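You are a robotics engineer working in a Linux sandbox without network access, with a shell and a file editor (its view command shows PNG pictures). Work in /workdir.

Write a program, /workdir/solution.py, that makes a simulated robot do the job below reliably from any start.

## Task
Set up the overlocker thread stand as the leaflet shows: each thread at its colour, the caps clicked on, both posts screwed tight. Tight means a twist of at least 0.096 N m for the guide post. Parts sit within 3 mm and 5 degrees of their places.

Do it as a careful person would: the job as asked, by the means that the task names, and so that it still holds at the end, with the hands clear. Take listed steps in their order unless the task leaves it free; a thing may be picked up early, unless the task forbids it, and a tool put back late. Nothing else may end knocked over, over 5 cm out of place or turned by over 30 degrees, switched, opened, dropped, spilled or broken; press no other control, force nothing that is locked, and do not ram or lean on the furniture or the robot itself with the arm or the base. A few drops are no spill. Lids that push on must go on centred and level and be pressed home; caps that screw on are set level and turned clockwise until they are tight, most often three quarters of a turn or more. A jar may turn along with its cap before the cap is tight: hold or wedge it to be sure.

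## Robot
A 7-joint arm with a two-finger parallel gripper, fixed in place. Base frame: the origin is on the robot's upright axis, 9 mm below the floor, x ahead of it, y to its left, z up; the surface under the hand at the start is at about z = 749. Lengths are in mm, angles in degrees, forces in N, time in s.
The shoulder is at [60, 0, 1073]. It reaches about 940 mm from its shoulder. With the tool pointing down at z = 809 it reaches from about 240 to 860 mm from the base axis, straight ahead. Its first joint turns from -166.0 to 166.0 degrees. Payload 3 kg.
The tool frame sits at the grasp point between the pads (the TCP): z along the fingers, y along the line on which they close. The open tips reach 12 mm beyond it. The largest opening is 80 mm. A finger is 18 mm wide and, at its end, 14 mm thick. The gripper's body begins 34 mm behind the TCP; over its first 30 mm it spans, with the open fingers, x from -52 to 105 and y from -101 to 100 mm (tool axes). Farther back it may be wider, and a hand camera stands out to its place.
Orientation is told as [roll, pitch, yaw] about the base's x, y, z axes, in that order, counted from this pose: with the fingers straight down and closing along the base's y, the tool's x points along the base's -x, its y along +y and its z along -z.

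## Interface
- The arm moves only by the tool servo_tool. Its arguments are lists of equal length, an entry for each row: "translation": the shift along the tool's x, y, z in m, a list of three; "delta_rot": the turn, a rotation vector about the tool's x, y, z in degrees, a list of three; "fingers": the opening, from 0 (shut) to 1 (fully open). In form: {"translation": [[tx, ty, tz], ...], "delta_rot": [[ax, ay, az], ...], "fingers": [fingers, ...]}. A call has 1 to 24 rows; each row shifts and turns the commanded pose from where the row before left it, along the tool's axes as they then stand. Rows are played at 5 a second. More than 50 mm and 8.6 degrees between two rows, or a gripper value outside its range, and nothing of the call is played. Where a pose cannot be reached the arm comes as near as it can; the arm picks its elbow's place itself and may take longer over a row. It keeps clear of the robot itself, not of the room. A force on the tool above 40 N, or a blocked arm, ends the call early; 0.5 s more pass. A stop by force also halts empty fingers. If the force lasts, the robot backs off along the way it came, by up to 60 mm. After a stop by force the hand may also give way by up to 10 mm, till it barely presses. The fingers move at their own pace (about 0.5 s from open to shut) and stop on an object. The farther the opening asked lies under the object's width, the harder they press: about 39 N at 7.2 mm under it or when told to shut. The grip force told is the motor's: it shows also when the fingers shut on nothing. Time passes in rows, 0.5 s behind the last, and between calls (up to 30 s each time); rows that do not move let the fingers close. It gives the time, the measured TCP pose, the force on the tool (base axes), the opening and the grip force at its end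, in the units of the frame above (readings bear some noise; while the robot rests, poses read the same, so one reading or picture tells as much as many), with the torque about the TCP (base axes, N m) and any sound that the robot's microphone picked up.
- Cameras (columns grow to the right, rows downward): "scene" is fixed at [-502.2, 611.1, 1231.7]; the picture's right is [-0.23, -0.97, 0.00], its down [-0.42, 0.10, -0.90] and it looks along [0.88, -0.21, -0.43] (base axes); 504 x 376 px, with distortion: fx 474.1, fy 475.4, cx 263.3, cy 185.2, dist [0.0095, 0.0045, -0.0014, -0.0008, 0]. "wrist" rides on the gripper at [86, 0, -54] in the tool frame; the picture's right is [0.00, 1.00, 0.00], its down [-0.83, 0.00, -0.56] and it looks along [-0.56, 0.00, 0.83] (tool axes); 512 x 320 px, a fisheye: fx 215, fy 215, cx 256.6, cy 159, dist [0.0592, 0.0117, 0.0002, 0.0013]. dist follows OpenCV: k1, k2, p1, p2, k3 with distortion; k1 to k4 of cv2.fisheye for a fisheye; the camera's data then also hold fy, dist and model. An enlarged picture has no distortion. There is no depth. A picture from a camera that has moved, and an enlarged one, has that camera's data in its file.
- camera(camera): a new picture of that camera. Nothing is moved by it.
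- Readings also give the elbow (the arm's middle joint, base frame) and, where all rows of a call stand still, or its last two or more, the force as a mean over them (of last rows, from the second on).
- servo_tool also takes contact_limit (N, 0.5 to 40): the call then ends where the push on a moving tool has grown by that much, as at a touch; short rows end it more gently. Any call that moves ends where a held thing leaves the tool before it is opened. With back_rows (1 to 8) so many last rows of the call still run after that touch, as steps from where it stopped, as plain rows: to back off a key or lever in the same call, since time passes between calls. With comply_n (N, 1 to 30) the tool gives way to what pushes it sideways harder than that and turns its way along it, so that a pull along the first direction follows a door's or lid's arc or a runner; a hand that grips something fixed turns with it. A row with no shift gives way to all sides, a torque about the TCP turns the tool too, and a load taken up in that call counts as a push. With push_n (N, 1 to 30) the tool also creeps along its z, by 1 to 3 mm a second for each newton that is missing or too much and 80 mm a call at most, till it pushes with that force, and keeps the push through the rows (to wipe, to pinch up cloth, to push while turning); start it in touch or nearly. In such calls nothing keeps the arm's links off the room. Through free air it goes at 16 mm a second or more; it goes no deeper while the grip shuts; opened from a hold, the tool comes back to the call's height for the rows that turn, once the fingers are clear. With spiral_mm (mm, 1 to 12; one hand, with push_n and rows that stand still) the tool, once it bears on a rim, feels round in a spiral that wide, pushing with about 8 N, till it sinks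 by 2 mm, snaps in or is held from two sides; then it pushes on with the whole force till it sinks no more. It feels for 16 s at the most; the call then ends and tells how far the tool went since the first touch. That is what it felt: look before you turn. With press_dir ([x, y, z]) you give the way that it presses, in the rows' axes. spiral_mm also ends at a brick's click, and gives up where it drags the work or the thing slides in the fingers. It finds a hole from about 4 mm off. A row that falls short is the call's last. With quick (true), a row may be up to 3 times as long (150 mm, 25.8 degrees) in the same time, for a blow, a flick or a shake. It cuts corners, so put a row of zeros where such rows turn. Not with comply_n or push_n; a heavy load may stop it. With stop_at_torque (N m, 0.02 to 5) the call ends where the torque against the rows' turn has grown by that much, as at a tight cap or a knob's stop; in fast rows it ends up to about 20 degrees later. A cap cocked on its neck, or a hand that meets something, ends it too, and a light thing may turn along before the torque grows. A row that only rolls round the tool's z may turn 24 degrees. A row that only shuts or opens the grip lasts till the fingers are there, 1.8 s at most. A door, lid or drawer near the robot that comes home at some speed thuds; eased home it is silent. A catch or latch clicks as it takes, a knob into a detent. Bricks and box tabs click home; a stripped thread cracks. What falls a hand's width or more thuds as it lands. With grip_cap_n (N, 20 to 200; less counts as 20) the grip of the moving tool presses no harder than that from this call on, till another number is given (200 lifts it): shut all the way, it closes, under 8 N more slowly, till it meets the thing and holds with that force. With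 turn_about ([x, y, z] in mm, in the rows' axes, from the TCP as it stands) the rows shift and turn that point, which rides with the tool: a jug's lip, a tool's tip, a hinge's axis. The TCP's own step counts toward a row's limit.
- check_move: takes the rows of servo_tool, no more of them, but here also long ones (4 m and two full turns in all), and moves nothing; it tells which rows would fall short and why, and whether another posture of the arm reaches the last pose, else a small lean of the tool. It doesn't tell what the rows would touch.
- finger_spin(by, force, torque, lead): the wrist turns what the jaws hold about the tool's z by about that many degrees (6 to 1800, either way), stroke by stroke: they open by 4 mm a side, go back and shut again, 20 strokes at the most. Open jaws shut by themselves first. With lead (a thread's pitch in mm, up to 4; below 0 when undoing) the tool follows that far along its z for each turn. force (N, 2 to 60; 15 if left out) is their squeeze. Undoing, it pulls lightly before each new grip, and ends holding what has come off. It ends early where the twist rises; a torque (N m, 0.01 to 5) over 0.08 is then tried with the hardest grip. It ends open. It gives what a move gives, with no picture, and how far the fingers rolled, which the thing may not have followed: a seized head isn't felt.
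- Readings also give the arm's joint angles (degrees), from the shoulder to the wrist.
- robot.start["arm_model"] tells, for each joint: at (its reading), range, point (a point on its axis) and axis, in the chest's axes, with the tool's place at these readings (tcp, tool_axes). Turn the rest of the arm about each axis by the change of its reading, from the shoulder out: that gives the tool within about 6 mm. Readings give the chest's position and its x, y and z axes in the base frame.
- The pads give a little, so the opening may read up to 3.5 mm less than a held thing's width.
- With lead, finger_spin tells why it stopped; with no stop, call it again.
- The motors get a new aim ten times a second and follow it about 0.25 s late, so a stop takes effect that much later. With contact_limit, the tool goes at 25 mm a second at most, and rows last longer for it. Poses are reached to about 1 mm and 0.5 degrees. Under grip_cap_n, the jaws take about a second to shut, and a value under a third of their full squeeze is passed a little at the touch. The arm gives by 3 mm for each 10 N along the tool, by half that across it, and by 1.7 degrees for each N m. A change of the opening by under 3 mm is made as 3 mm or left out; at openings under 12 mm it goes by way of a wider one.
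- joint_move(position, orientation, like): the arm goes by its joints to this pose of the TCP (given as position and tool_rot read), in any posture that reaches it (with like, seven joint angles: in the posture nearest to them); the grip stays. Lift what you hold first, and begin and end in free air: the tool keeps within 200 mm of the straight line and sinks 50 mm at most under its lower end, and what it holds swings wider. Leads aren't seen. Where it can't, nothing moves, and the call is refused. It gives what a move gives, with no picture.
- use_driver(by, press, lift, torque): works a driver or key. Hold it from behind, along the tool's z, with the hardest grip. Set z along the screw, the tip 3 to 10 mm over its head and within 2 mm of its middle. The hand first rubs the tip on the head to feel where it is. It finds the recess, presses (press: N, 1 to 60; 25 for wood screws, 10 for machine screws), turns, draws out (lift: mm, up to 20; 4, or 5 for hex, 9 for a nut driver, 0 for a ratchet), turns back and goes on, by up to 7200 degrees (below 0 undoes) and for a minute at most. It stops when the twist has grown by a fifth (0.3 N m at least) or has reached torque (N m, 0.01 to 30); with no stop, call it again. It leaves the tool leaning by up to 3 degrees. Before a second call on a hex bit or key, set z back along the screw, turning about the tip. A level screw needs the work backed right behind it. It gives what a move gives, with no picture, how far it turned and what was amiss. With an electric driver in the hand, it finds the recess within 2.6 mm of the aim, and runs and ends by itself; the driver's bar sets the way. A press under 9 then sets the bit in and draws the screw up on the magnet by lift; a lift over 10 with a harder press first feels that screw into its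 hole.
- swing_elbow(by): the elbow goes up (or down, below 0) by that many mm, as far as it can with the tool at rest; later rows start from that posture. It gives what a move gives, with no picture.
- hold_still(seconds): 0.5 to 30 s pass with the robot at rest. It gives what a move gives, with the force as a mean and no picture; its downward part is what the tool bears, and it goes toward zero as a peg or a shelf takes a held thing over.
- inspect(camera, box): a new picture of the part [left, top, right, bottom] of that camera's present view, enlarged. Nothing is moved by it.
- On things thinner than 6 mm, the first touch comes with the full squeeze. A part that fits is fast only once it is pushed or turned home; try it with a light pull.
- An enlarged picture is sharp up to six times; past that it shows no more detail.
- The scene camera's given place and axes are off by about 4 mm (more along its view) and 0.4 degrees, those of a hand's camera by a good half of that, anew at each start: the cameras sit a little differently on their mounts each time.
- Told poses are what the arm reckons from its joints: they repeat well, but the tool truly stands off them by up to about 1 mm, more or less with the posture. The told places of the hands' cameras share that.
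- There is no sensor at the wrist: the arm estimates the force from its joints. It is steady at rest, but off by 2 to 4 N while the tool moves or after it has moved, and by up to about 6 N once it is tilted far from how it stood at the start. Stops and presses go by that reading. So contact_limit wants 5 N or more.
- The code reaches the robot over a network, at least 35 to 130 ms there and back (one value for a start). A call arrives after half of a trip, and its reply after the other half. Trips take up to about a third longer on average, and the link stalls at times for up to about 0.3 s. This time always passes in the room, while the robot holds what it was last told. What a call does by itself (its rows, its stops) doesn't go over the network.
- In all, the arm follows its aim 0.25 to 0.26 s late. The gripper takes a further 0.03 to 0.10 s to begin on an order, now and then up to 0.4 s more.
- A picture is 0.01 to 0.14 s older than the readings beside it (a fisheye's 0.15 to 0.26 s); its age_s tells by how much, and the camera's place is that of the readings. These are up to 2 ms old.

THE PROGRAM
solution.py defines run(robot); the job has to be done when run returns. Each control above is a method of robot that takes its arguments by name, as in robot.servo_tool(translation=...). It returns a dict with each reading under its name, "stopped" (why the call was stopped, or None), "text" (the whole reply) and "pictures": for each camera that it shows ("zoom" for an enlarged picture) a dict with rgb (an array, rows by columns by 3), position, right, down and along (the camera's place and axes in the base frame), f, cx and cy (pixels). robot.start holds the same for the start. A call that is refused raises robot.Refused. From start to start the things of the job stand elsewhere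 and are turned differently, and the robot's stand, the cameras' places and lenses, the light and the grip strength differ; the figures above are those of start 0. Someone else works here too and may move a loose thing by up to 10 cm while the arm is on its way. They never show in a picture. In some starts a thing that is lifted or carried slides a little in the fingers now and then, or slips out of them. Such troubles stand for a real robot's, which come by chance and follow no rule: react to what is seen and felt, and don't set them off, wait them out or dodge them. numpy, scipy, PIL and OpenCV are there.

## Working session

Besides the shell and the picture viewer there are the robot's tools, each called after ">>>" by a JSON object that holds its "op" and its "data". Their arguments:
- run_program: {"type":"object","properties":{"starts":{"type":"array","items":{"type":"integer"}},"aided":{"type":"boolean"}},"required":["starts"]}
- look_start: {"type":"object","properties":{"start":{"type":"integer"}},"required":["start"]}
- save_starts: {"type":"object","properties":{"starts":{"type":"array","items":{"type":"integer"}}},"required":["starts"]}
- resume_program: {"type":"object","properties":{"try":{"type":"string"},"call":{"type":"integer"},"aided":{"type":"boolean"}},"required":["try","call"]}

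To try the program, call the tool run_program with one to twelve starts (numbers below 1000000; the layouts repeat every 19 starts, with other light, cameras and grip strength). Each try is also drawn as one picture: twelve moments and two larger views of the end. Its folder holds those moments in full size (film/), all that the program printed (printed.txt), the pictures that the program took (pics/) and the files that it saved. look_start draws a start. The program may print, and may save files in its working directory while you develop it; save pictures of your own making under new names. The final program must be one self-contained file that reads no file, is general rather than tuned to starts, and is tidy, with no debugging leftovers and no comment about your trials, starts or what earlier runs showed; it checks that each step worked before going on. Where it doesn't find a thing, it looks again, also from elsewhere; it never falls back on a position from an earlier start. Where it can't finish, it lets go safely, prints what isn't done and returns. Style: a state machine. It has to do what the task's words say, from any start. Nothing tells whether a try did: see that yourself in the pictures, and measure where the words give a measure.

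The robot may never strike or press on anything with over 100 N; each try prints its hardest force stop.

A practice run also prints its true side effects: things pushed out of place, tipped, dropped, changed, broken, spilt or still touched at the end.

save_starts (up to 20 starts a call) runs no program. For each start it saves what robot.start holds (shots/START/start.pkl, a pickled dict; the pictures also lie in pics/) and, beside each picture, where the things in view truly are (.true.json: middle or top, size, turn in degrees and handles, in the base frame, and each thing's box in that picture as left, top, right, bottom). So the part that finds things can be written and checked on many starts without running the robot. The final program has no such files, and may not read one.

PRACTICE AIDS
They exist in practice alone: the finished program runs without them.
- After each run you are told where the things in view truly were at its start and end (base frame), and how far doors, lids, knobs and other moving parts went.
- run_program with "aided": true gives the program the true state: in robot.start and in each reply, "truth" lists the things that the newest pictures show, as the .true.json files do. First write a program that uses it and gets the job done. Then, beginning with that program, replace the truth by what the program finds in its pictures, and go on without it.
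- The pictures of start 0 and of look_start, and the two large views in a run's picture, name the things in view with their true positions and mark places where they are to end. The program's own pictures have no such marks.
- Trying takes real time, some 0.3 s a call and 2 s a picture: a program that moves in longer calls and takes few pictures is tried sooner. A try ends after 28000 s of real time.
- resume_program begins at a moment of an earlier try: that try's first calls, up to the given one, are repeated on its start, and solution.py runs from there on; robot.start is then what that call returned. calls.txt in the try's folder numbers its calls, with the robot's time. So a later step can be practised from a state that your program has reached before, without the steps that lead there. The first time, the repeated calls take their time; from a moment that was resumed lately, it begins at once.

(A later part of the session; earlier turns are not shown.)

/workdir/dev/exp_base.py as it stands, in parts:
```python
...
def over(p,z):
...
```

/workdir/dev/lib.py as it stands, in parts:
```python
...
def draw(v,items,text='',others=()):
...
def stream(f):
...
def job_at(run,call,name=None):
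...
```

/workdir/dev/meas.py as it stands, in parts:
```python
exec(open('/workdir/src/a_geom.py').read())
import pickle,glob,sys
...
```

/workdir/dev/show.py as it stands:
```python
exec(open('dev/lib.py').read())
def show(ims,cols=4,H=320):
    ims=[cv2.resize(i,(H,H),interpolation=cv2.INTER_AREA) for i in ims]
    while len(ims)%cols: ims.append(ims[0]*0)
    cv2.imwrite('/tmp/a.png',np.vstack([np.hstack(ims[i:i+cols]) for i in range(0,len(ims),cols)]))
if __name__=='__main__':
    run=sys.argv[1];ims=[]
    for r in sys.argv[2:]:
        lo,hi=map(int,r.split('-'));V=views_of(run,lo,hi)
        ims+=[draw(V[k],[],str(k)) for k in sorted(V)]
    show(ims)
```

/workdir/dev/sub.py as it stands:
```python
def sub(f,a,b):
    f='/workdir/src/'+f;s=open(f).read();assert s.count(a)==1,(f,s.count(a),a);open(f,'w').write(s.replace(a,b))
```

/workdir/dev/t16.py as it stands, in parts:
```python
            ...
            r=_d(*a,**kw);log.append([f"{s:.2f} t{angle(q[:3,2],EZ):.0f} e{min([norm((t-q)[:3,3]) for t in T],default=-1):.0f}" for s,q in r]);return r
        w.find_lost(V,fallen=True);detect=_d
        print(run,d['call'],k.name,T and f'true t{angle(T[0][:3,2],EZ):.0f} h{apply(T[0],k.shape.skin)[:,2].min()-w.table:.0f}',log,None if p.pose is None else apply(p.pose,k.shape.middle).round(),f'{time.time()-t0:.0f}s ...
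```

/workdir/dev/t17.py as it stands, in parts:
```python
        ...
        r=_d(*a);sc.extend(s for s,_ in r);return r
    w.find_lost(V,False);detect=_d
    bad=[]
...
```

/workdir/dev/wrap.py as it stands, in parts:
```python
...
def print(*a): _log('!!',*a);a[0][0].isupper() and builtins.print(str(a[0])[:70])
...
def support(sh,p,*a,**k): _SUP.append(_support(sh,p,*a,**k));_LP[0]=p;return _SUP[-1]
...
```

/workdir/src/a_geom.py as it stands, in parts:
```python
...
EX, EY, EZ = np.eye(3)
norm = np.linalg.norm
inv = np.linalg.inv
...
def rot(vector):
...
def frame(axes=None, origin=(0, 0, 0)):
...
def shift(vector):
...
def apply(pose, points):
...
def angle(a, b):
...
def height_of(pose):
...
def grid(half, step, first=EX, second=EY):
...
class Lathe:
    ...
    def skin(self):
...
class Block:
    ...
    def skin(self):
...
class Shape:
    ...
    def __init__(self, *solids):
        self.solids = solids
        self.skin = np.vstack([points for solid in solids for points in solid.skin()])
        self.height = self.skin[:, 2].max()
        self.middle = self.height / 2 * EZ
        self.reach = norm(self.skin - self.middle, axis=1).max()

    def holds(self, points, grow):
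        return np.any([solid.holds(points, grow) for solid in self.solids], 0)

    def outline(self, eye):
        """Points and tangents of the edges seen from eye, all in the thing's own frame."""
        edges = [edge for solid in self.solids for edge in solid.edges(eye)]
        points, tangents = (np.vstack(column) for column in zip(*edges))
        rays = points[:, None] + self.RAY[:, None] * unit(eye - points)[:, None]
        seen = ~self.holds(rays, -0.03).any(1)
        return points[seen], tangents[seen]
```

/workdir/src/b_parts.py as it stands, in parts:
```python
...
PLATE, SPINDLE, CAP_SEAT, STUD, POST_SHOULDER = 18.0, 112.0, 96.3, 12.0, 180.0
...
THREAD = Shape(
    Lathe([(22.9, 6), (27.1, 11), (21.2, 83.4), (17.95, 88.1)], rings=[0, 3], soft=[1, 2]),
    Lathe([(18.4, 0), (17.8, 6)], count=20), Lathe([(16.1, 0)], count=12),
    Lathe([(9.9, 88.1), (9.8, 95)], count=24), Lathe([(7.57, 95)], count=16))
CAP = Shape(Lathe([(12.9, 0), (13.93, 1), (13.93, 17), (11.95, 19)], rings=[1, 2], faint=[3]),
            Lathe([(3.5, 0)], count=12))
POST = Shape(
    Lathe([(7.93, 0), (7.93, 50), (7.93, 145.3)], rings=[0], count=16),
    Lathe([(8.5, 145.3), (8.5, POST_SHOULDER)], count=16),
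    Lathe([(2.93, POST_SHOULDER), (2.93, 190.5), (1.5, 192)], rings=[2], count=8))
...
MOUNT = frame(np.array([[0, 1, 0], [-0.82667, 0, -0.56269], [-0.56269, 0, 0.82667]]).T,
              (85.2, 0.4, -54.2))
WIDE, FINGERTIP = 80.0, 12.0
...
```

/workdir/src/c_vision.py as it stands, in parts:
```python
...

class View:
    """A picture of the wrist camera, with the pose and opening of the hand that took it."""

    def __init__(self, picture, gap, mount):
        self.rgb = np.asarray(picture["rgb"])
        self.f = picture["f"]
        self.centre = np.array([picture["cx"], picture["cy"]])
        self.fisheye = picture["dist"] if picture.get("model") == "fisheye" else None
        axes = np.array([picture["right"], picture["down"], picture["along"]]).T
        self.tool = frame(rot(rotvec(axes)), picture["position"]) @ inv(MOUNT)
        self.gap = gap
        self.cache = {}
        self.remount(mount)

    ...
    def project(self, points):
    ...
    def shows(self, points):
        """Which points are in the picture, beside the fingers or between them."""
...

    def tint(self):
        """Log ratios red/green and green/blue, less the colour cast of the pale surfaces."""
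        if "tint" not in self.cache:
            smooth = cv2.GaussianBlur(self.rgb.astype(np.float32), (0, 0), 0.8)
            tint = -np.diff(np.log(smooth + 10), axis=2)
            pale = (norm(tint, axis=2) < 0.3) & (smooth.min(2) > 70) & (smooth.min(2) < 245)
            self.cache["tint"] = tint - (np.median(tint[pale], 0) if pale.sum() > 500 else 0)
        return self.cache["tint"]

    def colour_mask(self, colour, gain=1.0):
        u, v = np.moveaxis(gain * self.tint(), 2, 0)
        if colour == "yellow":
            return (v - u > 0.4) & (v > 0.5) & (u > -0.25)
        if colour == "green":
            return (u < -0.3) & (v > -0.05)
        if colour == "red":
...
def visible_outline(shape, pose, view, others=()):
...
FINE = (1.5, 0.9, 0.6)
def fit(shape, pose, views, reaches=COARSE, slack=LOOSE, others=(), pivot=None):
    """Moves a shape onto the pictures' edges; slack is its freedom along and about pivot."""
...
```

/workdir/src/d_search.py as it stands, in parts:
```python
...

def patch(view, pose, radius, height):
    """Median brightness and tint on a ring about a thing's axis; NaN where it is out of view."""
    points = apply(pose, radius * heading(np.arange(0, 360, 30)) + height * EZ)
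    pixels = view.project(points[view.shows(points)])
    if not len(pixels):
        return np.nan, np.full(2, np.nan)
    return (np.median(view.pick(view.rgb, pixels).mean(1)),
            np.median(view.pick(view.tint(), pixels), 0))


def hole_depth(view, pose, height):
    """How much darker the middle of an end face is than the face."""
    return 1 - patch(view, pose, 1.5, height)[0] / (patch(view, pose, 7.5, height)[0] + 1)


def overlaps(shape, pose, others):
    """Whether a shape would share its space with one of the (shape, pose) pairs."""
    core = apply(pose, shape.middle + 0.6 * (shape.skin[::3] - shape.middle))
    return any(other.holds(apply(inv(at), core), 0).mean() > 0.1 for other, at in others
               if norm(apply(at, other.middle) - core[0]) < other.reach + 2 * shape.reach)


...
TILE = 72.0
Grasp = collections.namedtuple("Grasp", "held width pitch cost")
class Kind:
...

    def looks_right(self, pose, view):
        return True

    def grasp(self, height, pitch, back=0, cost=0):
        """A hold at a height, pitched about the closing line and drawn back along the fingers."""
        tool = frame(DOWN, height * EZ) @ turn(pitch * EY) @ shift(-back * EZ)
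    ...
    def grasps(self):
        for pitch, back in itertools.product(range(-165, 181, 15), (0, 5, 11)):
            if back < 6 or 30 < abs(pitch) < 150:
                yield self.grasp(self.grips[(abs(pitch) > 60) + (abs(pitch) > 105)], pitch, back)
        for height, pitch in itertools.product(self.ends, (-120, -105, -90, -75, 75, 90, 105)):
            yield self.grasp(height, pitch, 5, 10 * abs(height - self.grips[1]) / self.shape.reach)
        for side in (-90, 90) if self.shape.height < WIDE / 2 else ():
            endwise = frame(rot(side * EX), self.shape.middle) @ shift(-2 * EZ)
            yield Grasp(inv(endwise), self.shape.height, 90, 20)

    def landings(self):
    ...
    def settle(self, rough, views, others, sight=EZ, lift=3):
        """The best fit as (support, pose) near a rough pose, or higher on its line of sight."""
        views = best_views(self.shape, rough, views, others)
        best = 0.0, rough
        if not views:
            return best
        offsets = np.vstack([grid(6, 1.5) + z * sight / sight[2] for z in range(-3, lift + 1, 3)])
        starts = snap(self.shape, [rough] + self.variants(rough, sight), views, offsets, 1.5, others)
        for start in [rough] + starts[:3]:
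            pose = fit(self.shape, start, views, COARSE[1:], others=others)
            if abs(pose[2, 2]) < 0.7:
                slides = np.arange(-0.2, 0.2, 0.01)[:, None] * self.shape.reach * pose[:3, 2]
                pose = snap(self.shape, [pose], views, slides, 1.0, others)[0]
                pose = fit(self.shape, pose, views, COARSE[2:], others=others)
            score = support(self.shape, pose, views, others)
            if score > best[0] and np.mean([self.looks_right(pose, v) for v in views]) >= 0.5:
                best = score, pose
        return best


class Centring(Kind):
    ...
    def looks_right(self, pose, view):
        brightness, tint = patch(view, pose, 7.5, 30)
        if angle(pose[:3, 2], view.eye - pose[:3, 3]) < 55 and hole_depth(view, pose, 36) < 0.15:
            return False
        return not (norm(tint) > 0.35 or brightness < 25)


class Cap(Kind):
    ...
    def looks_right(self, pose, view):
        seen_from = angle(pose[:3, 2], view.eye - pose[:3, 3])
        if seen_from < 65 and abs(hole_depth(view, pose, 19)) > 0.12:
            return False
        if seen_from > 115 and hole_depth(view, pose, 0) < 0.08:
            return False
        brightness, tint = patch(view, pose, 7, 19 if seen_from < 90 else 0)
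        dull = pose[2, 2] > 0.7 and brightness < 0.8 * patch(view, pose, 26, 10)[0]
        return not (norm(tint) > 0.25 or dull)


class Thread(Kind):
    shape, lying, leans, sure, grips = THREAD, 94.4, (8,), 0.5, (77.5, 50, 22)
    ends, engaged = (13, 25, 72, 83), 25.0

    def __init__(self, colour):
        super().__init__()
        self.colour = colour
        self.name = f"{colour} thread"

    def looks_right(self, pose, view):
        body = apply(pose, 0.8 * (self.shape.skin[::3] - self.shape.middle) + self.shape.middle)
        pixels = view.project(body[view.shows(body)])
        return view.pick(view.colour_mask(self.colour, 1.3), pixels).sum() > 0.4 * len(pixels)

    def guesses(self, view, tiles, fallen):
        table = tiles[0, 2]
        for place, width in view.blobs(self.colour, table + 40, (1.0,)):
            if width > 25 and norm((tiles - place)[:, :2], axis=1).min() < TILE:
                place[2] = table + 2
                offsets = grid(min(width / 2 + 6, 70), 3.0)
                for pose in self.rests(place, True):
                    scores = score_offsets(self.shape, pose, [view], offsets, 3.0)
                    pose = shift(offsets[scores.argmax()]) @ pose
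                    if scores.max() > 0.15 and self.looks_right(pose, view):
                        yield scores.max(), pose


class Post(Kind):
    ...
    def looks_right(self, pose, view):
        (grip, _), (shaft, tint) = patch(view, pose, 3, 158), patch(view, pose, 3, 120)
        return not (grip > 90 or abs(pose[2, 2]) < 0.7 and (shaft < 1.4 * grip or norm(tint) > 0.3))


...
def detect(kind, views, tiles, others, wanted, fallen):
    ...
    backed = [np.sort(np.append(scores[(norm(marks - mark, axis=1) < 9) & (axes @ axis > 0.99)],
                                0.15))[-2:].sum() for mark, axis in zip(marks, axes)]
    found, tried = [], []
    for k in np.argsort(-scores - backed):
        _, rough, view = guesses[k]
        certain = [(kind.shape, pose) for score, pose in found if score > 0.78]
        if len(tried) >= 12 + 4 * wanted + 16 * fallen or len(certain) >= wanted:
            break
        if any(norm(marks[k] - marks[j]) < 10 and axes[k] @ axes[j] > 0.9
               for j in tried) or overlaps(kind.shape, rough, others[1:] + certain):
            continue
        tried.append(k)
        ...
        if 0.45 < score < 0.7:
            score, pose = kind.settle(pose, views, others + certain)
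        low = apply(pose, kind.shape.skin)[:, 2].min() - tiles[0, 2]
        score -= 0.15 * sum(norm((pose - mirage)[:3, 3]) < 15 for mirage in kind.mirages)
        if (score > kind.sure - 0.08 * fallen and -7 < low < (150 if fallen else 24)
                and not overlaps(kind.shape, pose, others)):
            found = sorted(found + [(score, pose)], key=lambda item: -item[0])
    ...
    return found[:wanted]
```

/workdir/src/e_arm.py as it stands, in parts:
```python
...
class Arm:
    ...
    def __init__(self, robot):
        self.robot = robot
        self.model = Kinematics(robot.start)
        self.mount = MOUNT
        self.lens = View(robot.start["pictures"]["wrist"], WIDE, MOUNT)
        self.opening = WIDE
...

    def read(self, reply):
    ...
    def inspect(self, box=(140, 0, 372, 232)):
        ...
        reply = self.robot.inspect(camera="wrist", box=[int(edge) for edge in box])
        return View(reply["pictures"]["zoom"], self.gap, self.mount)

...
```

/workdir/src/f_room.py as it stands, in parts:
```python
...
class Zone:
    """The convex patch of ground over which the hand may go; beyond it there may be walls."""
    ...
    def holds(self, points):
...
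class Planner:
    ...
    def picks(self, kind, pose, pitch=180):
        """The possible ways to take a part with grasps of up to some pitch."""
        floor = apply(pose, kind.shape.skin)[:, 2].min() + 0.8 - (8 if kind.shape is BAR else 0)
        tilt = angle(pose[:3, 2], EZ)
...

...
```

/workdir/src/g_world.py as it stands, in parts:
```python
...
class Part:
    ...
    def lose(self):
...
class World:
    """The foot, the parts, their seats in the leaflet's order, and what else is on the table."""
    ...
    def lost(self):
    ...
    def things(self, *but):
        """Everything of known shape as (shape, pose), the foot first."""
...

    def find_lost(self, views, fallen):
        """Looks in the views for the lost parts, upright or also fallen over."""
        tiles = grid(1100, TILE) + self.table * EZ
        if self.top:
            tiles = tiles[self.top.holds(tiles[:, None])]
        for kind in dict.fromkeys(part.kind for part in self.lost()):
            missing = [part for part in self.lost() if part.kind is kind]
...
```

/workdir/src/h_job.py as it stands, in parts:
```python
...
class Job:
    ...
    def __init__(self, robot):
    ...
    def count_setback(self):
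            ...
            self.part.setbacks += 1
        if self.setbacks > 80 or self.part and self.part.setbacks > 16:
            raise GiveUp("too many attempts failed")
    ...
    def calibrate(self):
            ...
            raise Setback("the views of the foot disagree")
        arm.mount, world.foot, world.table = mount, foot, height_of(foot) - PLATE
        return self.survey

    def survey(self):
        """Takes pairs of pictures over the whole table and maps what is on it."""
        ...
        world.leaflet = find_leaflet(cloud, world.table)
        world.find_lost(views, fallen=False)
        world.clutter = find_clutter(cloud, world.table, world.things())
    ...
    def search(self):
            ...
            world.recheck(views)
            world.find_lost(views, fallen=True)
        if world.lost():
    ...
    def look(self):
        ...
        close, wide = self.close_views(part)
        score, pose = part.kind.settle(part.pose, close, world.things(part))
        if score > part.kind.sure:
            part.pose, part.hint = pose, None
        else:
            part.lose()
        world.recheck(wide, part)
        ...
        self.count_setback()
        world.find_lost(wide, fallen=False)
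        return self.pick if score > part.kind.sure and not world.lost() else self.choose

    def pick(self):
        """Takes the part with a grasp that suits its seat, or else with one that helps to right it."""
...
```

View /tmp/a.png

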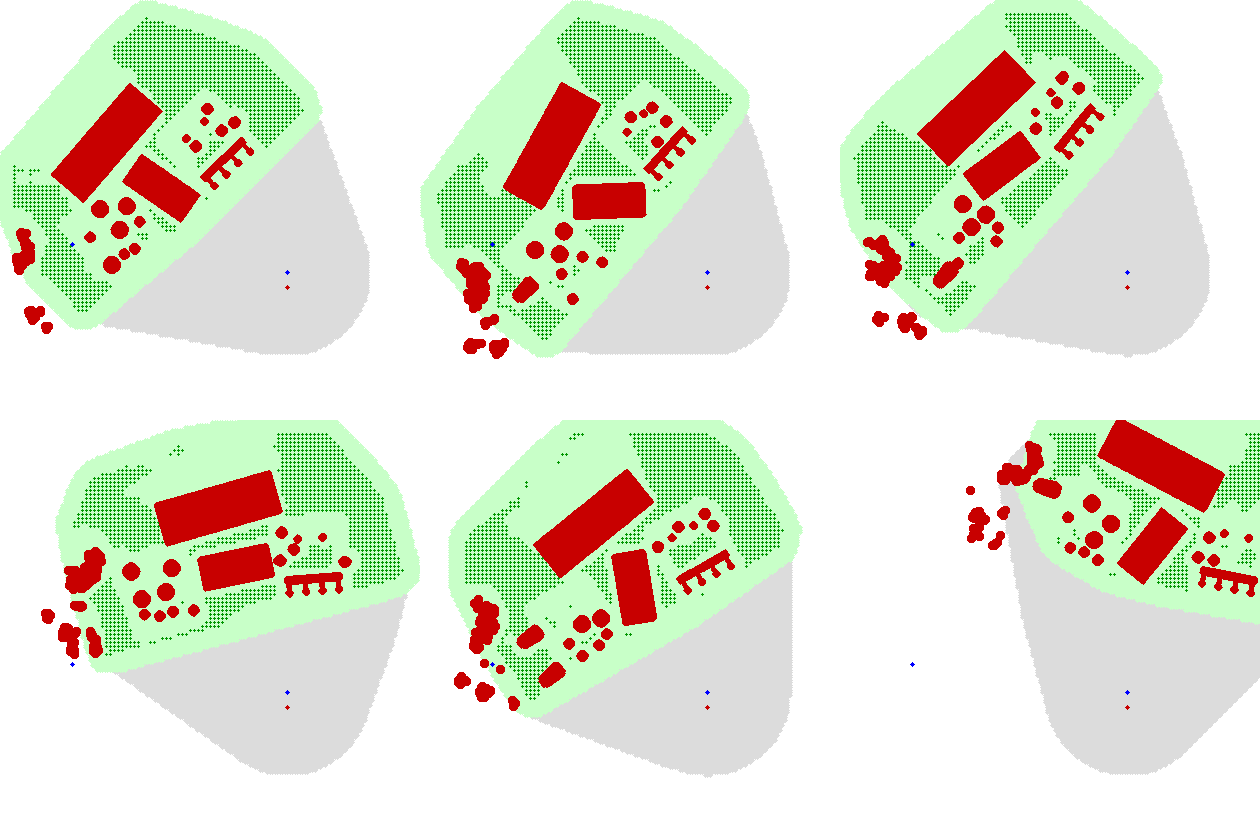

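```bash
cd /workdir && cp -r src /tmp/src_023 && cat > /tmp/e.py <<'E'
exec(open('dev/sub.py').read())
sub('c_vision.py','''    def __init__(self, picture, gap, mount):''','''    def __init__(self, picture, gap, mount, cast=None):''')
sub('c_vision.py','''        self.gap = gap
        self.cache = {}''','''        self.gap, self.cast = gap, cast
        self.cache = {}''')
sub('c_vision.py','''    def tint(self):
        """Log ratios red/green and green/blue, less the colour cast of the pale surfaces."""
        if "tint" not in self.cache:
            smooth = cv2.GaussianBlur(self.rgb.astype(np.float32), (0, 0), 0.8)
            tint = -np.diff(np.log(smooth + 10), axis=2)
            pale = (norm(tint, axis=2) < 0.3) & (smooth.min(2) > 70) & (smooth.min(2) < 245)
            self.cache["tint"] = tint - (np.median(tint[pale], 0) if pale.sum() > 500 else 0)
        return self.cache["tint"]
''','''    def tint(self):
        """Colour ratios less the camera's cast or, till that is known, that of all pale surfaces."""
        if "tint" not in self.cache:
            smooth = cv2.GaussianBlur(self.rgb.astype(np.float32), (0, 0), 0.8)
            tint, cast = colour_ratios(smooth), self.cast
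            if cast is None:
                pale = (norm(tint, axis=2) < 0.3) & (smooth.min(2) > 70) & (smooth.min(2) < 245)
                cast = np.median(tint[pale], 0) if pale.sum() > 500 else 0
            self.cache["tint"] = tint - np.float32(cast)
        return self.cache["tint"]

    def sample(self, image, points):
        """The values of an image of this view's size at those of some points that it shows."""
        return self.pick(image, self.project(points[self.shows(points)]))
''')
sub('c_vision.py','''class View:
''','''def colour_ratios(rgb):
    """The logarithms of red over green and of green over blue."""
    return -np.diff(np.log(rgb + 10.0))


class View:
''')
sub('d_search.py','''    pixels = view.project(points[view.shows(points)])
    if not len(pixels):
        return np.nan, np.full(2, np.nan)
    return (np.median(view.pick(view.rgb, pixels).mean(1)),
            np.median(view.pick(view.tint(), pixels), 0))
''','''    colours = view.sample(view.rgb, points)
    return np.median(colours.mean(1)) if len(colours) else np.nan
''')
sub('d_search.py','''def patch(view, pose, radius, height):
    """Median brightness and tint on a ring about a thing's axis; NaN where it is out of view."""''','''def brightness(view, pose, radius, height):
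    """The median brightness on a ring about a thing's axis; NaN where it is out of view."""''')
sub('d_search.py','''1 - patch(view, pose, 1.5, height)[0] / (patch(view, pose, 7.5, height)[0] + 1)''','''1 - brightness(view, pose, 1.5, height) / (brightness(view, pose, 7.5, height) + 1)''')
sub('d_search.py','''    core = apply(pose, shape.middle + 0.6 * (shape.skin[::3] - shape.middle))
''','''    core = apply(pose, shape.core)
''')
sub('a_geom.py','''        self.reach = norm(self.skin - self.middle, axis=1).max()
''','''        self.reach = norm(self.skin - self.middle, axis=1).max()
        self.core = self.middle + 0.6 * (self.skin[::3] - self.middle)
''')
sub('d_search.py','''    def looks_right(self, pose, view):
        return True

    def grasp(''','''    def has_colour(self, pose, view):
        """Whether a picture shows this kind's colour, by default a grey, at a rough pose."""
        tints = view.sample(view.tint(), apply(pose, self.shape.core))
        return (norm(tints, axis=1) < 0.2).sum() >= 0.4 * len(tints)

    def looks_right(self, pose, view):
        """Whether a picture shows this kind's shades and holes at an exact pose."""
        return True

    def grasp(''')
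sub('d_search.py','''            if score > best[0] and np.mean([self.looks_right(pose, v) for v in views]) >= 0.5:
                best = score, pose''','''            if score > best[0] and np.mean(
                    [self.has_colour(pose, v) and self.looks_right(pose, v) for v in views]) >= 0.5:
                best = score, pose''')
sub('d_search.py','''        brightness, tint = patch(view, pose, 7.5, 30)
        if angle(pose[:3, 2], view.eye - pose[:3, 3]) < 55 and hole_depth(view, pose, 36) < 0.15:
            return False
        return not (norm(tint) > 0.35 or brightness < 25)
''','''        if angle(pose[:3, 2], view.eye - pose[:3, 3]) < 55 and hole_depth(view, pose, 36) < 0.15:
            return False
        return not brightness(view, pose, 7.5, 30) < 25
''')
sub('d_search.py','''        brightness, tint = patch(view, pose, 7, 19 if seen_from < 90 else 0)
        dull = pose[2, 2] > 0.7 and brightness < 0.8 * patch(view, pose, 26, 10)[0]
        return not (norm(tint) > 0.25 or dull)
''','''        face = brightness(view, pose, 7, 19 if seen_from < 90 else 0)
        return not (pose[2, 2] > 0.7 and face < 0.8 * brightness(view, pose, 26, 10))
''')
sub('d_search.py','''    def looks_right(self, pose, view):
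        body = apply(pose, 0.8 * (self.shape.skin[::3] - self.shape.middle) + self.shape.middle)
        pixels = view.project(body[view.shows(body)])
        return view.pick(view.colour_mask(self.colour, 1.3), pixels).sum() > 0.4 * len(pixels)
''','''    def has_colour(self, pose, view):
        hits = view.sample(view.colour_mask(self.colour, 1.3), apply(pose, self.shape.core))
        return hits.sum() > 0.4 * len(hits)
''')
sub('d_search.py','''                    pose = shift(offsets[scores.argmax()]) @ pose
                    if scores.max() > 0.15 and self.looks_right(pose, view):
                        yield scores.max(), pose
''','''                    if scores.max() > 0.15:
                        yield scores.max(), shift(offsets[scores.argmax()]) @ pose
''')
sub('d_search.py','''        (grip, _), (shaft, tint) = patch(view, pose, 3, 158), patch(view, pose, 3, 120)
        return not (grip > 90 or abs(pose[2, 2]) < 0.7 and (shaft < 1.4 * grip or norm(tint) > 0.3))
''','''        grip, shaft = brightness(view, pose, 3, 158), brightness(view, pose, 3, 120)
        return not (grip > 90 or abs(pose[2, 2]) < 0.7 and shaft < 1.4 * grip)
''')
sub('d_search.py','''        if any(norm(marks[k] - marks[j]) < 10 and axes[k] @ axes[j] > 0.9
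               for j in tried) or overlaps(kind.shape, rough, others[1:] + certain):
            continue''','''        if (any(norm(marks[k] - marks[j]) < 10 and axes[k] @ axes[j] > 0.9 for j in tried)
                or overlaps(kind.shape, rough, others[1:] + certain)
                or not kind.has_colour(rough, view)):
            continue''')
sub('e_arm.py','''        self.mount = MOUNT
''','''        self.mount, self.cast = MOUNT, None
''')
sub('e_arm.py','''self.gap, self.mount)''','''self.gap, self.mount, self.cast)''')
sub('h_job.py','''        arm.mount, world.foot, world.table = mount, foot, height_of(foot) - PLATE
''','''        arm.mount, world.foot, world.table = mount, foot, height_of(foot) - PLATE
        plate = [view.sample(view.rgb, apply(pose, grid(50, 10, 2 * EX))) for view, pose in sightings]
        arm.cast = np.median(colour_ratios(np.vstack(plate)), 0)
''')
sub('d_search.py','''        for side in (-90, 90) if self.shape.height < WIDE / 2 else ():
            endwise = frame(rot(side * EX), self.shape.middle) @ shift(-2 * EZ)
            yield Grasp(inv(endwise), self.shape.height, 90, 20)
''','''        for side, back in itertools.product((-90, 90), (2, 6) * (self.shape.height < WIDE / 2)):
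            endwise = frame(rot(side * EX), self.shape.middle) @ shift(-back * EZ)
            yield Grasp(inv(endwise), self.shape.height, 90, 16 + 2 * back)
''')
sub('a_geom.py','''self.height = self.skin[:, 2].max()''','''self.height = float(self.skin[:, 2].max())''')
E
python /tmp/e.py; grep -n "patch(" src/*.py
cat >> dev/lib.py <<'E'
_CAST={}
_views_of=views_of
def views_of(run,lo=0,hi=1e9):
    if run not in _CAST:
        d=[d for n,d in stream(f'/workdir/runs/{run}/states.pkl') if n=='survey']
        _CAST[run]=np.median(colour_ratios(np.vstack([v.sample(v.rgb,apply(d[0]['foot'],grid(50,10,2*EX))) for v in _views_of(run,0,d[0]['call']).values()])),0) if d else None
    V=_views_of(run,lo,hi)
    for v in V.values():
        if getattr(v,'cast',None) is None: v.cast=_CAST[run]
    return V
E
cat > dev/t23.py <<'E'
# share of neutral pixels on true parts
exec(open('dev/lib.py').read())
for run in sys.argv[1:]:
    S=stream(f'runs/{run}/states.pkl');V=views_of(run);o={}
    for (n,d),(n2,d2) in zip(S,S[1:]):
        if n=='look' and n2=='pick' or n=='survey':
          for i in ([d2['part']] if n=='look' else range(15)):
            p=d2['parts'][i][0];k=World().parts[i].kind
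            if p is None or k.shape is THREAD: continue
            for c,v in V.items():
                if d['call']<c<=d2['call']:
                    t=norm(v.sample(v.tint(),apply(p,k.shape.core)),axis=1);v.cache={}
                    if len(t)>0.8*len(k.shape.core): o.setdefault(k.name[-4:],[]).append(np.percentile(t,40))
    print(run,*[f'{k} {np.percentile(x,(50,90,100))}' for k,x in sorted(o.items())],flush=True)
E
nproc; for g in "018_start24 018_start25 018_start26 018_start46" "018_start48 019_start11 019_start13 019_start31" "019_start33 023_start23 023_start34 023_start35"; do python dev/t23.py $g & done; wait
```

```text
2
018_start24  bar [0.01 0.02 0.02] cap [0.04 0.05 0.06] cone [0.07 0.09 0.09] post [0.12 0.17 0.18]
019_start33  bar [0.02 0.02 0.02] cap [0.04 0.06 0.08] cone [0.07 0.08 0.08] post [0.07 0.14 0.18]
018_start48  bar [0.01 0.01 0.01] cap [0.04 0.06 0.09] cone [0.08 0.08 0.09] post [0.11 0.17 0.24]
019_start11  bar [0.02 0.02 0.03] cap [0.04 0.07 0.08] cone [0.06 0.06 0.07] post [0.13 0.18 0.19]
018_start25  bar [0.03 0.04 0.04] cap [0.02 0.02 0.02] cone [0.05 0.06 0.06] post [0.15 0.19 0.21]
023_start23  bar [0.01 0.01 0.01] cap [0.03 0.03 0.07] cone [0.08 0.08 0.09] post [0.11 0.18 0.22]
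018_start26  bar [0.02 0.02 0.02] cap [0.03 0.05 0.08] cone [0.05 0.06 0.07] post [0.1  0.2  0.26]
023_start34  bar [0.02 0.02 0.03] cap [0.02 0.04 0.04] cone [0.06 0.07 0.08] post [0.04 0.17 0.25]
019_start13  bar [0.03 0.06 0.06] cap [0.05 0.06 0.29] cone [0.07 0.07 0.08] post [0.15 0.44 0.49]
018_start46  bar [0.01 0.01 0.01] cap [0.02 0.03 0.04] cone [0.05 0.06 0.07] post [0.11 0.18 0.22]
019_start31  bar [0.01 0.01 0.01] cap [0.03 0.04 0.04] cone [0.07 0.07 0.08] post [0.1  0.21 0.24]
023_start35  bar [0.02 0.02 0.02] cap [0.03 0.08 0.3 ] cone [0.06 0.07 0.07] post [0.1  0.14 0.16]
```

```bash
cd /workdir && sed -i 's/o.setdefault(k.name\[-4:\],\[\])/o.setdefault(k.name[-4:]+"L"*int(abs(p[2,2])<.7),[])/' dev/t23.py && (python dev/t23.py 019_start13 019_start11 & python dev/t23.py 023_start34 023_start23 019_start31; wait); grep -n "grasp.*w 27.8\|^!!" runs/019_start13/trace.txt | cut -c1-100
```

```text
023_start34  bar [0.02 0.02 0.03] cap [0.02 0.04 0.04] capL [0.01 0.01 0.02] cone [0.06 0.07 0.07] coneL [0.08 0.08 0.08] post [0.14 0.24 0.25] postL [0.02 0.04 0.04]
019_start13  bar [0.03 0.06 0.06] cap [0.05 0.06 0.29] capL [0.03 0.03 0.04] cone [0.07 0.07 0.08] post [0.09 0.15 0.24] postL [0.4  0.48 0.49]
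023_start23  bar [0.01 0.01 0.01] cap [0.03 0.03 0.07] capL [0.02 0.02 0.03] cone [0.08 0.08 0.09] post [0.11 0.18 0.22]
019_start11  bar [0.02 0.02 0.03] cap [0.04 0.07 0.08] cone [0.06 0.06 0.07] post [0.13 0.18 0.19]
019_start31  bar [0.01 0.01 0.01] cap [0.03 0.04 0.04] capL [0.02 0.03 0.03] cone [0.07 0.07 0.08] post [0.1  0.21 0.24]
18:!! pick: stopped in row 4: the held thing left the tool; the commanded pose is now the measured o
92:!! carry: test drop at 5/29
144:!! carry: test drop at 8/23
235:   grasp [  3.9 695.5 748.8] t0.2 cost 0 pitch 0 w 27.8 (array([-0.1, -0.2,  0. ]), np.float64(-
237:!! pick: the fingers met something on their way down
242:   grasp [126.8 634.8 747.2] t18.8 cost 1 pitch 15 w 27.8 (array([ 3.6, -1.4,  0. ]), np.float64
246:!! carry: test drop at 13/21
255:   grasp [-95.4 675.4 749.2] t0.2 cost 0 pitch 0 w 27.8 (array([-0.2, -0.1,  0. ]), np.float64(1
260:!! carry: stopped in row 5: the held thing left the tool; the commanded pose is now the measured
278:   grasp [-47.1 632.2 748.7] t0.4 cost 0 pitch 0 w 27.8 (array([ 0.1, -0.4,  0. ]), np.float64(1
308:   grasp [  3.9 695.8 748.4] t0.4 cost 0 pitch 0 w 27.8 (array([ 0.1, -0.4,  0. ]), np.float64(5
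340:   grasp [ 37.1 685.2 739.8] t4.6 cost 11 pitch 0 w 27.8 (array([ 1.8, -4.2,  0. ]), np.float64(
345:!! carry: test drop at 2/24
356:   grasp [-98.7 606.3 762.3] t90.1 cost 35 pitch -45 w 27.8 (array([ 41.7, -17.2,   0. ]), np.fl
387:!! insert: the cap does not find its pin
420:   grasp [132.5 482.5 756.6] t90.0 cost 45 pitch -45 w 27.8 (array([-5.1, 44.7,  0. ]), np.float
464:!! carry: test drop at 21/26
514:!! roll_aside: the hand cannot get at the guide post
522:!! roll_aside: the hand cannot get at the guide post
530:!! roll_aside: the hand cannot get at the guide post
538:!! roll_aside: the hand cannot get at the guide post
557:!! roll_aside: the hand cannot get at the guide post
558:!! Stopping: too many attempts failed.
560:!! Not done: guide post, guide bar
```

```bash
cd /workdir && sed -n 505,514p runs/019_start13/trace.txt | cut -c1-100; python - <<'E'
__name__='x';exec(open('dev/show.py').read())
run='019_start13'
S=stream(f'runs/{run}/states.pkl');ims=[]
for (n,d),(n2,d2) in zip(S,S[1:]):
    if n=='look' and n2=='pick':
        p=d2['parts'][d2['part']][0];k=World().parts[d2['part']].kind
        if k.shape is POST and abs(p[2,2])<.7 and len(ims)<4: ims+=[draw(v,[(POST,p)],str(c)) for c,v in views_of(run,d['call'],d2['call']).items()]
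show(ims)
E
```

```text
   detect guide post False []
   detect guide post True ['0.61 [-366.4  767.4  756.6] t91.0']
CHOOSE c1070 t1966 r2375 guide post 13 
LOOK c1070 t1966 r2376 guide post 13 
   elbow [77.  65.6 42.5] [84.9 60.5 27.5] 1.2s 0.8
   POSTURE [ 84.9  60.8  27.6  60.7  12.2  46.9 -74.4] [100.2  57.8   0.9  59.1  40.2  52.2 -84.8]
PICK c1080 t2010 r2399 guide post 13 
MAKE_ROOM c1080 t2010 r2399 guide post 13 
ROLL_ASIDE c1080 t2010 r2400 guide post 13 
!! roll_aside: the hand cannot get at the guide post
```

View /tmp/a.png

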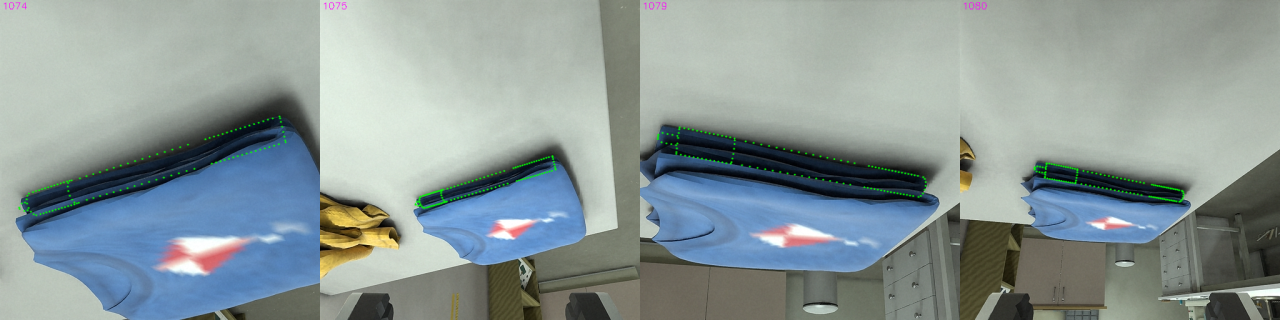

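```bash
cd /workdir && cat > /tmp/e.py <<'E'
exec(open('dev/sub.py').read())
sub('d_search.py','''    def looks_right(self, pose, view):
        grip, shaft''','''    def has_colour(self, pose, view):
        """Standing, the shaft mirrors the colours about it."""
        return abs(pose[2, 2]) > 0.7 or super().has_colour(pose, view)

    def looks_right(self, pose, view):
        grip, shaft''')
sub('d_search.py','(norm(tints, axis=1) < 0.2)','(norm(tints, axis=1) < 0.17)')
sub('d_search.py','''    ends, engaged = (13, 25, 72, 83), 25.0''','''    ends, engaged, drop = (13, 25, 72, 83), 25.0, 3.5''')
sub('g_world.py','''    def find_lost(self, views, fallen):
        """Looks in the views for the lost parts, upright or also fallen over."""
        tiles = grid(1100, TILE) + self.table * EZ
        if self.top:
            tiles = tiles[self.top.holds(tiles[:, None])]
''','''    def find_lost(self, views, zone, fallen=True):
        """Looks in the views for the lost parts within a zone, upright or also fallen over."""
        tiles = grid(1200, TILE) + self.table * EZ
        tiles = tiles[zone.holds(tiles[:, None])]
''')
sub('h_job.py','''world.find_lost(views, fallen=False)''','''world.find_lost(views, Zone((self.model.shoulder, 1100)), fallen=False)''')
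sub('h_job.py','''world.find_lost(views, fallen=True)''','''world.find_lost(views, world.top)''')
sub('h_job.py','''        score, pose = part.kind.settle(part.pose, close, world.things(part))
        if score > part.kind.sure:
            part.pose, part.hint = pose, None
''','''        score, pose = part.kind.settle(part.pose, close, world.things(part))
        seen = score > part.kind.sure and part.kind.shape.lowest(pose) > world.table - 5
        if seen:
            part.pose, part.hint = pose, None
''')
sub('h_job.py','''        world.find_lost(wide, fallen=False)
        return self.pick if score > part.kind.sure and not world.lost() else self.choose''','''        world.find_lost(wide, Zone((pose[:3, 3], 3 * TILE)))
        return self.pick if seen and not world.lost() else self.choose''')
sub('a_geom.py','''    def outline(self, eye):''','''    def lowest(self, pose):
        return apply(pose, self.skin)[:, 2].min()

    def outline(self, eye):''')
sub('d_search.py','''apply(pose, kind.shape.skin)[:, 2].min() - tiles''','''kind.shape.lowest(pose) - tiles''')
sub('f_room.py','''apply(pose, kind.shape.skin)[:, 2].min() + 0.8''','''kind.shape.lowest(pose) + 0.8''')
sub('h_job.py','''self.setbacks > 80 or self.part and self.part.setbacks > 16''','''self.setbacks > 120 or self.part and self.part.setbacks > 30''')
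E
python /tmp/e.py
sed -i 's/w.find_lost(V,fallen=True)/w.find_lost(V,w.top)/' dev/t16.py; sed -i 's/w.find_lost(V,False)/w.find_lost(V,Zone((j.model.shoulder,1100)),False)/' dev/t17.py
cat > dev/t24.py <<'E'
# look fallbacks and later searches
exec(open('/workdir/dev/lib.py').read())
for run,c,name in [('023_start35',711,'look'),('023_start35',657,'look'),('023_start35',673,'look'),('023_start37',368,'look'),('023_start37',273,'look'),('023_start35',694,'search'),('023_start35',719,'search')]:
    S=stream(f'runs/{run}/states.pkl');i=[k for k,(n,d) in enumerate(S) if n==name and d['call']==c][0]
    j=job_at(run,c,name);w=j.world;V=list(views_of(run,c,S[i+1][1]['call']).values());t=time.time();log=[];_d=detect
    def detect(*a):
        r=_d(*a);log.append([f"{s:.2f} t{angle(q[:3,2],EZ):.0f} {q[:3,3].round()}" for s,q in r]);return r
    if name=='look':
        p=j.part;s,pose=p.kind.settle(p.pose,V[::2],w.things(p));p.lose();log.append(s);w.find_lost(V[1::2],Zone((pose[:3,3],3*TILE)))
    else:
        w.find_lost(V[:3],w.top)
        if V[3:]: w.find_lost(V[3:16],w.top)
    detect=_d;print(run,c,name,log,f'{time.time()-t:.0f}s',flush=True)
E
python dev/t24.py & python dev/t17.py 018_start24 018_start25 018_start26 018_start46 018_start48 023_start35 023_start20 023_start37; wait
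```

```text
023_start35 711 look [0.40146168669144966, ['0.77 t88 [183. 860. 761.]']] 11s
023_start35 657 look [0.09068401581053488, ['0.72 t90 [218. 601. 767.]']] 13s
018_start24 [] ref missing 0 [0.78 0.8  0.8 ] 29s
023_start35 673 look [0.0, []] 13s
023_start37 368 look [0.22989180671496703, ['0.82 t95 [632. 360. 762.]']] 3s
023_start37 273 look [0.2138612064247082, ['0.84 t95 [632. 330. 762.]']] 3s
023_start35 694 search [['0.71 t94 [202. 550. 773.]']] 26s
018_start25 [] ref missing 0 [0.66 0.77 0.77] 45s
023_start35 719 search [['0.70 t96 [202. 548. 767.]']] 26s
018_start26 ['cap [225.64 526.61 745.89]'] ref missing 0 [0.77 0.78 0.82] 36s
018_start46 [] ref missing 0 [0.73 0.78 0.81] 35s
018_start48 [] ref missing 0 [0.71 0.77 0.78] 42s
023_start35 [] ref missing 0 [0.75 0.76 0.77] 41s
023_start20 [] ref missing 0 [0.73 0.78 0.78] 36s
023_start37 [] ref missing 0 [0.76 0.77 0.79] 35s
```

```bash
cd /workdir && grep "detect cap" runs/018_start26/trace.txt | head -2; python - <<'E'
__name__='x';exec(open('dev/show.py').read())
def crops(run,lo,hi,pt,n):
    o=[]
    for c,v in views_of(run,lo,hi).items():
        if v.shows(np.array(pt,float)):
            x,y=v.project(np.array(pt,float));o.append(cv2.getRectSubPix(v.rgb[:,:,::-1].copy(),(120,120),(x,y)))
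    return o[:n]
d=[d['call'] for n,d in stream('runs/018_start26/states.pkl')]
show(crops('023_start35',694,703,(202,550,773),3)+crops('023_start35',719,730,(202,550,773),1)+crops('018_start26',d[2],d[3],(225,526,755),4),8,160)
E
```

```text
   detect cap False ['0.86 [219.4 527.7 746.3] t20.5', '0.85 [385.8 480.6 745.8] t0.7', '0.84 [383.7 564.3 745.8] t1.2', '0.82 [210.  570.  745.8] t3.2']
   detect cap False ['0.87 [221.4 521.9 745.8] t0.6']
```

View /tmp/a.png

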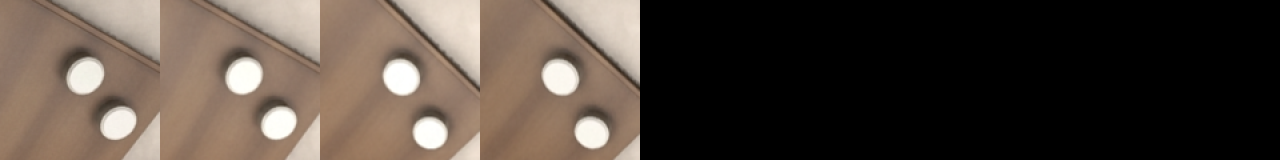

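```bash
cd /workdir && python - <<'E'
__name__='x';exec(open('dev/show.py').read())
run='023_start35';j=job_at(run,694,'search');w=j.world;V=list(views_of(run,694,703).values());p=w.lost()[0];w.find_lost(V,w.top)
print([(visible_outline(CAP,p.pose,v,w.things(p))[2],support(CAP,p.pose,[v],w.things(p))) for v in V])
show([draw(v,[(CAP,p.pose)]) for v in V],3,420)
E
```

```text
[(np.float64(0.0), 0.0), (np.float64(0.6891891891891891), 0.7111459744928903), (np.float64(0.0), 0.0)]
```

View /tmp/a.png

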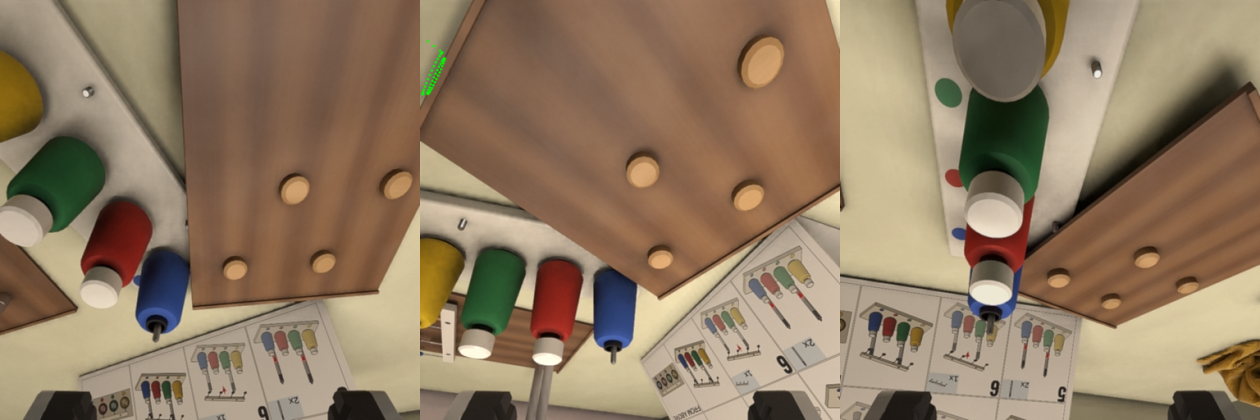

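```bash
cd /workdir && cat > /tmp/e.py <<'E'
exec(open('dev/sub.py').read())
sub('d_search.py','''                and not overlaps(kind.shape, pose, others)):''','''                and any(v.shows(apply(pose, kind.shape.middle)) for v in views)
                and not overlaps(kind.shape, pose, others)):''')
E
python /tmp/e.py; (timeout 570 python dev/t16.py 019_start11 019_start13 019_start31 019_start9 023_start20 023_start37 > /tmp/o1 & timeout 570 python dev/t16.py 019_start33 023_start23 023_start34 023_start35 >/tmp/o2; wait); cut -c1-120 /tmp/o1 /tmp/o2
```

```text
019_start11 131 centring cone true t0 h5 [['0.90 t0 e1']] [453. 337. 766.] 9s
019_start11 391 yellow thread true t0 h-1 [['0.90 t0 e0']] [191. 513. 789.] 1s
019_start11 456 cap true t0 h6 [['0.84 t1 e4']] [161. 628. 757.] 10s
019_start11 669 cap true t0 h-1 [['0.80 t0 e1']] [265. 631. 751.] 11s
019_start11 796 guide post true t0 h-1 [['0.86 t0 e1']] [424. 483. 838.] 38s
019_start11 863 guide bar true t4 h6 [['0.91 t3 e0']] [412. 331. 761.] 1s
019_start13 89 centring cone true t0 h5 [['0.94 t1 e1']] [466. 385. 766.] 11s
019_start13 230 centring cone true t0 h6 [['0.95 t0 e1']] [545. 428. 767.] 10s
019_start13 336 green thread true t94 h-1 [['0.79 t94 e0']] [199. 558. 767.] 1s
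019_start13 541 cap true t5 h-4 [['0.87 t180 e128']] [ 40. 560. 757.] 10s
019_start13 571 cap true t5 h-4 [['0.62 t86 e57']] [-95. 659. 762.] 22s
019_start13 730 cap true t90 h5 [['0.71 t89 e1']] [134. 492. 756.] 27s
019_start13 924 guide post true t90 h0 [['0.76 t96 e720']] [371. 432. 767.] 61s
019_start31 166 centring cone true t0 h18 [['0.90 t1 e0']] [392. 424. 771.] 9s
019_start31 306 green thread true t95 h7 [['0.73 t94 e1']] [231. 590. 765.] 22s
019_start31 445 cap true t90 h6 [['0.62 t102 e19']] [216. 509. 755.] 25s
019_start31 680 cap true t90 h6 [['0.72 t1 e58']] [271. 476. 744.] 26s
019_start9 211 centring cone true t0 h0 [['0.92 t0 e0']] [672. 116. 766.] 9s
019_start9 383 yellow thread true t94 h-1 [['0.77 t95 e1']] [811. 344. 772.] 19s
023_start20 92 centring cone true t0 h18 [['0.92 t0 e1']] [398. 276. 778.] 11s
023_start20 434 blue thread [] [[]] None 0s
023_start37 128 centring cone true t95 h-0 [['0.79 t95 e0']] [643. 186. 761.] 10s
019_start33 128 centring cone true t0 h18 [['0.92 t1 e0']] [655. 161. 769.] 9s
019_start33 310 red thread true t95 h6 [['0.84 t95 e0']] [629. 465. 763.] 1s
019_start33 573 cap true t180 h-0 [['0.83 t179 e0']] [382. 330. 743.] 11s
023_start23 202 centring cone true t0 h6 [['0.85 t1 e0']] [614. 349. 757.] 9s
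023_start23 339 yellow thread true t94 h0 [['0.75 t95 e1']] [183. 853. 757.] 15s
023_start23 563 cap true t88 h-0 [['0.79 t180 e0']] [285. 396. 761.] 10s
023_start23 721 cap true t88 h-0 [['0.61 t82 e2']] [343. 522. 747.] 25s
023_start23 959 guide post true t0 h6 [['0.80 t0 e0']] [633. 272. 835.] 49s
023_start23 1026 guide bar true t0 h5 [['0.82 t1 e1']] [495. 204. 744.] 1s
023_start34 169 centring cone true t95 h6 [['0.70 t95 e1']] [669. 340. 760.] 29s
023_start34 349 yellow thread true t94 h0 [['0.84 t95 e0']] [336. 519. 765.] 1s
023_start34 507 cap true t180 h6 [['0.89 t179 e1']] [265. 568. 756.] 11s
023_start34 649 cap true t90 h6 [['0.65 t84 e1']] [209. 619. 761.] 25s
023_start34 891 guide post true t90 h2 [['0.60 t89 e13']] [635. 546. 759.] 58s
023_start35 131 centring cone true t0 h0 [['0.92 t0 e1']] [462. 407. 765.] 8s
023_start35 382 yellow thread true t0 h0 [['0.86 t0 e1']] [329. 592. 795.] 1s
023_start35 506 cap true t165 h1 [['0.90 t167 e0']] [260. 550. 760.] 13s
023_start35 694 cap [] [['0.63 t74 e-1']] [412. 450. 796.] 26s
```

```bash
cd /workdir && cat > dev/t25.py <<'E'
__name__='x';exec(open('dev/show.py').read())
ims=[]
for run,c in (('019_start31',445),('019_start31',680),('023_start23',721)):
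    S=stream(f'runs/{run}/states.pkl');i=[k for k,(n,d) in enumerate(S) if n=='search' and d['call']==c][0]
    j=job_at(run,c,'search');w=j.world;V=list(views_of(run,c,S[i+1][1]['call']).values())[:3];p=w.lost()[0];O=w.things()
    T=[e['parts'][e['part']][0] for m,e in S[i:] if m=='pick' and w.parts[e['part']].kind is p.kind and abs(e['parts'][e['part']][0][2,2])<.5][0]
    w.find_lost(V,w.top)
    print(T[:3,3],p.pose[:3,3],[round(support(CAP,fit(CAP,T,V,FINE,others=O),[v],O),2) for v in V],p.kind.settle(T,V,O)[0])
    for q in (T,p.pose):
      for v in V:
        x,y=v.project(apply(q,CAP.middle));im=cv2.resize(cv2.getRectSubPix(v.rgb[:,:,::-1].copy(),(70,70),(x,y)),None,fx=3,fy=3,interpolation=cv2.INTER_CUBIC)
        for u in (v.project(visible_outline(CAP,q,v,O)[0])-(x,y)+35)*3: cv2.circle(im,tuple(map(int,u)),1,(0,255,0) if q is T else (0,0,255),-1)
        ims.append(im)
show(ims,6,210)
E
python dev/t25.py
```

```text
[225.74 507.54 755.1 ] [206.71 509.69 757.21] [0.62, 0.5, 0.64] 0.5936703169155069
[225.74 507.54 755.1 ] [270.52 476.37 734.79] [0.52, 0.8, 0.61] 0.6227997047858415
[342.74 511.68 747.04] [342.31 512.51 745.79] [0.54, 0.52, 0.75] 0.6056304465075013
```

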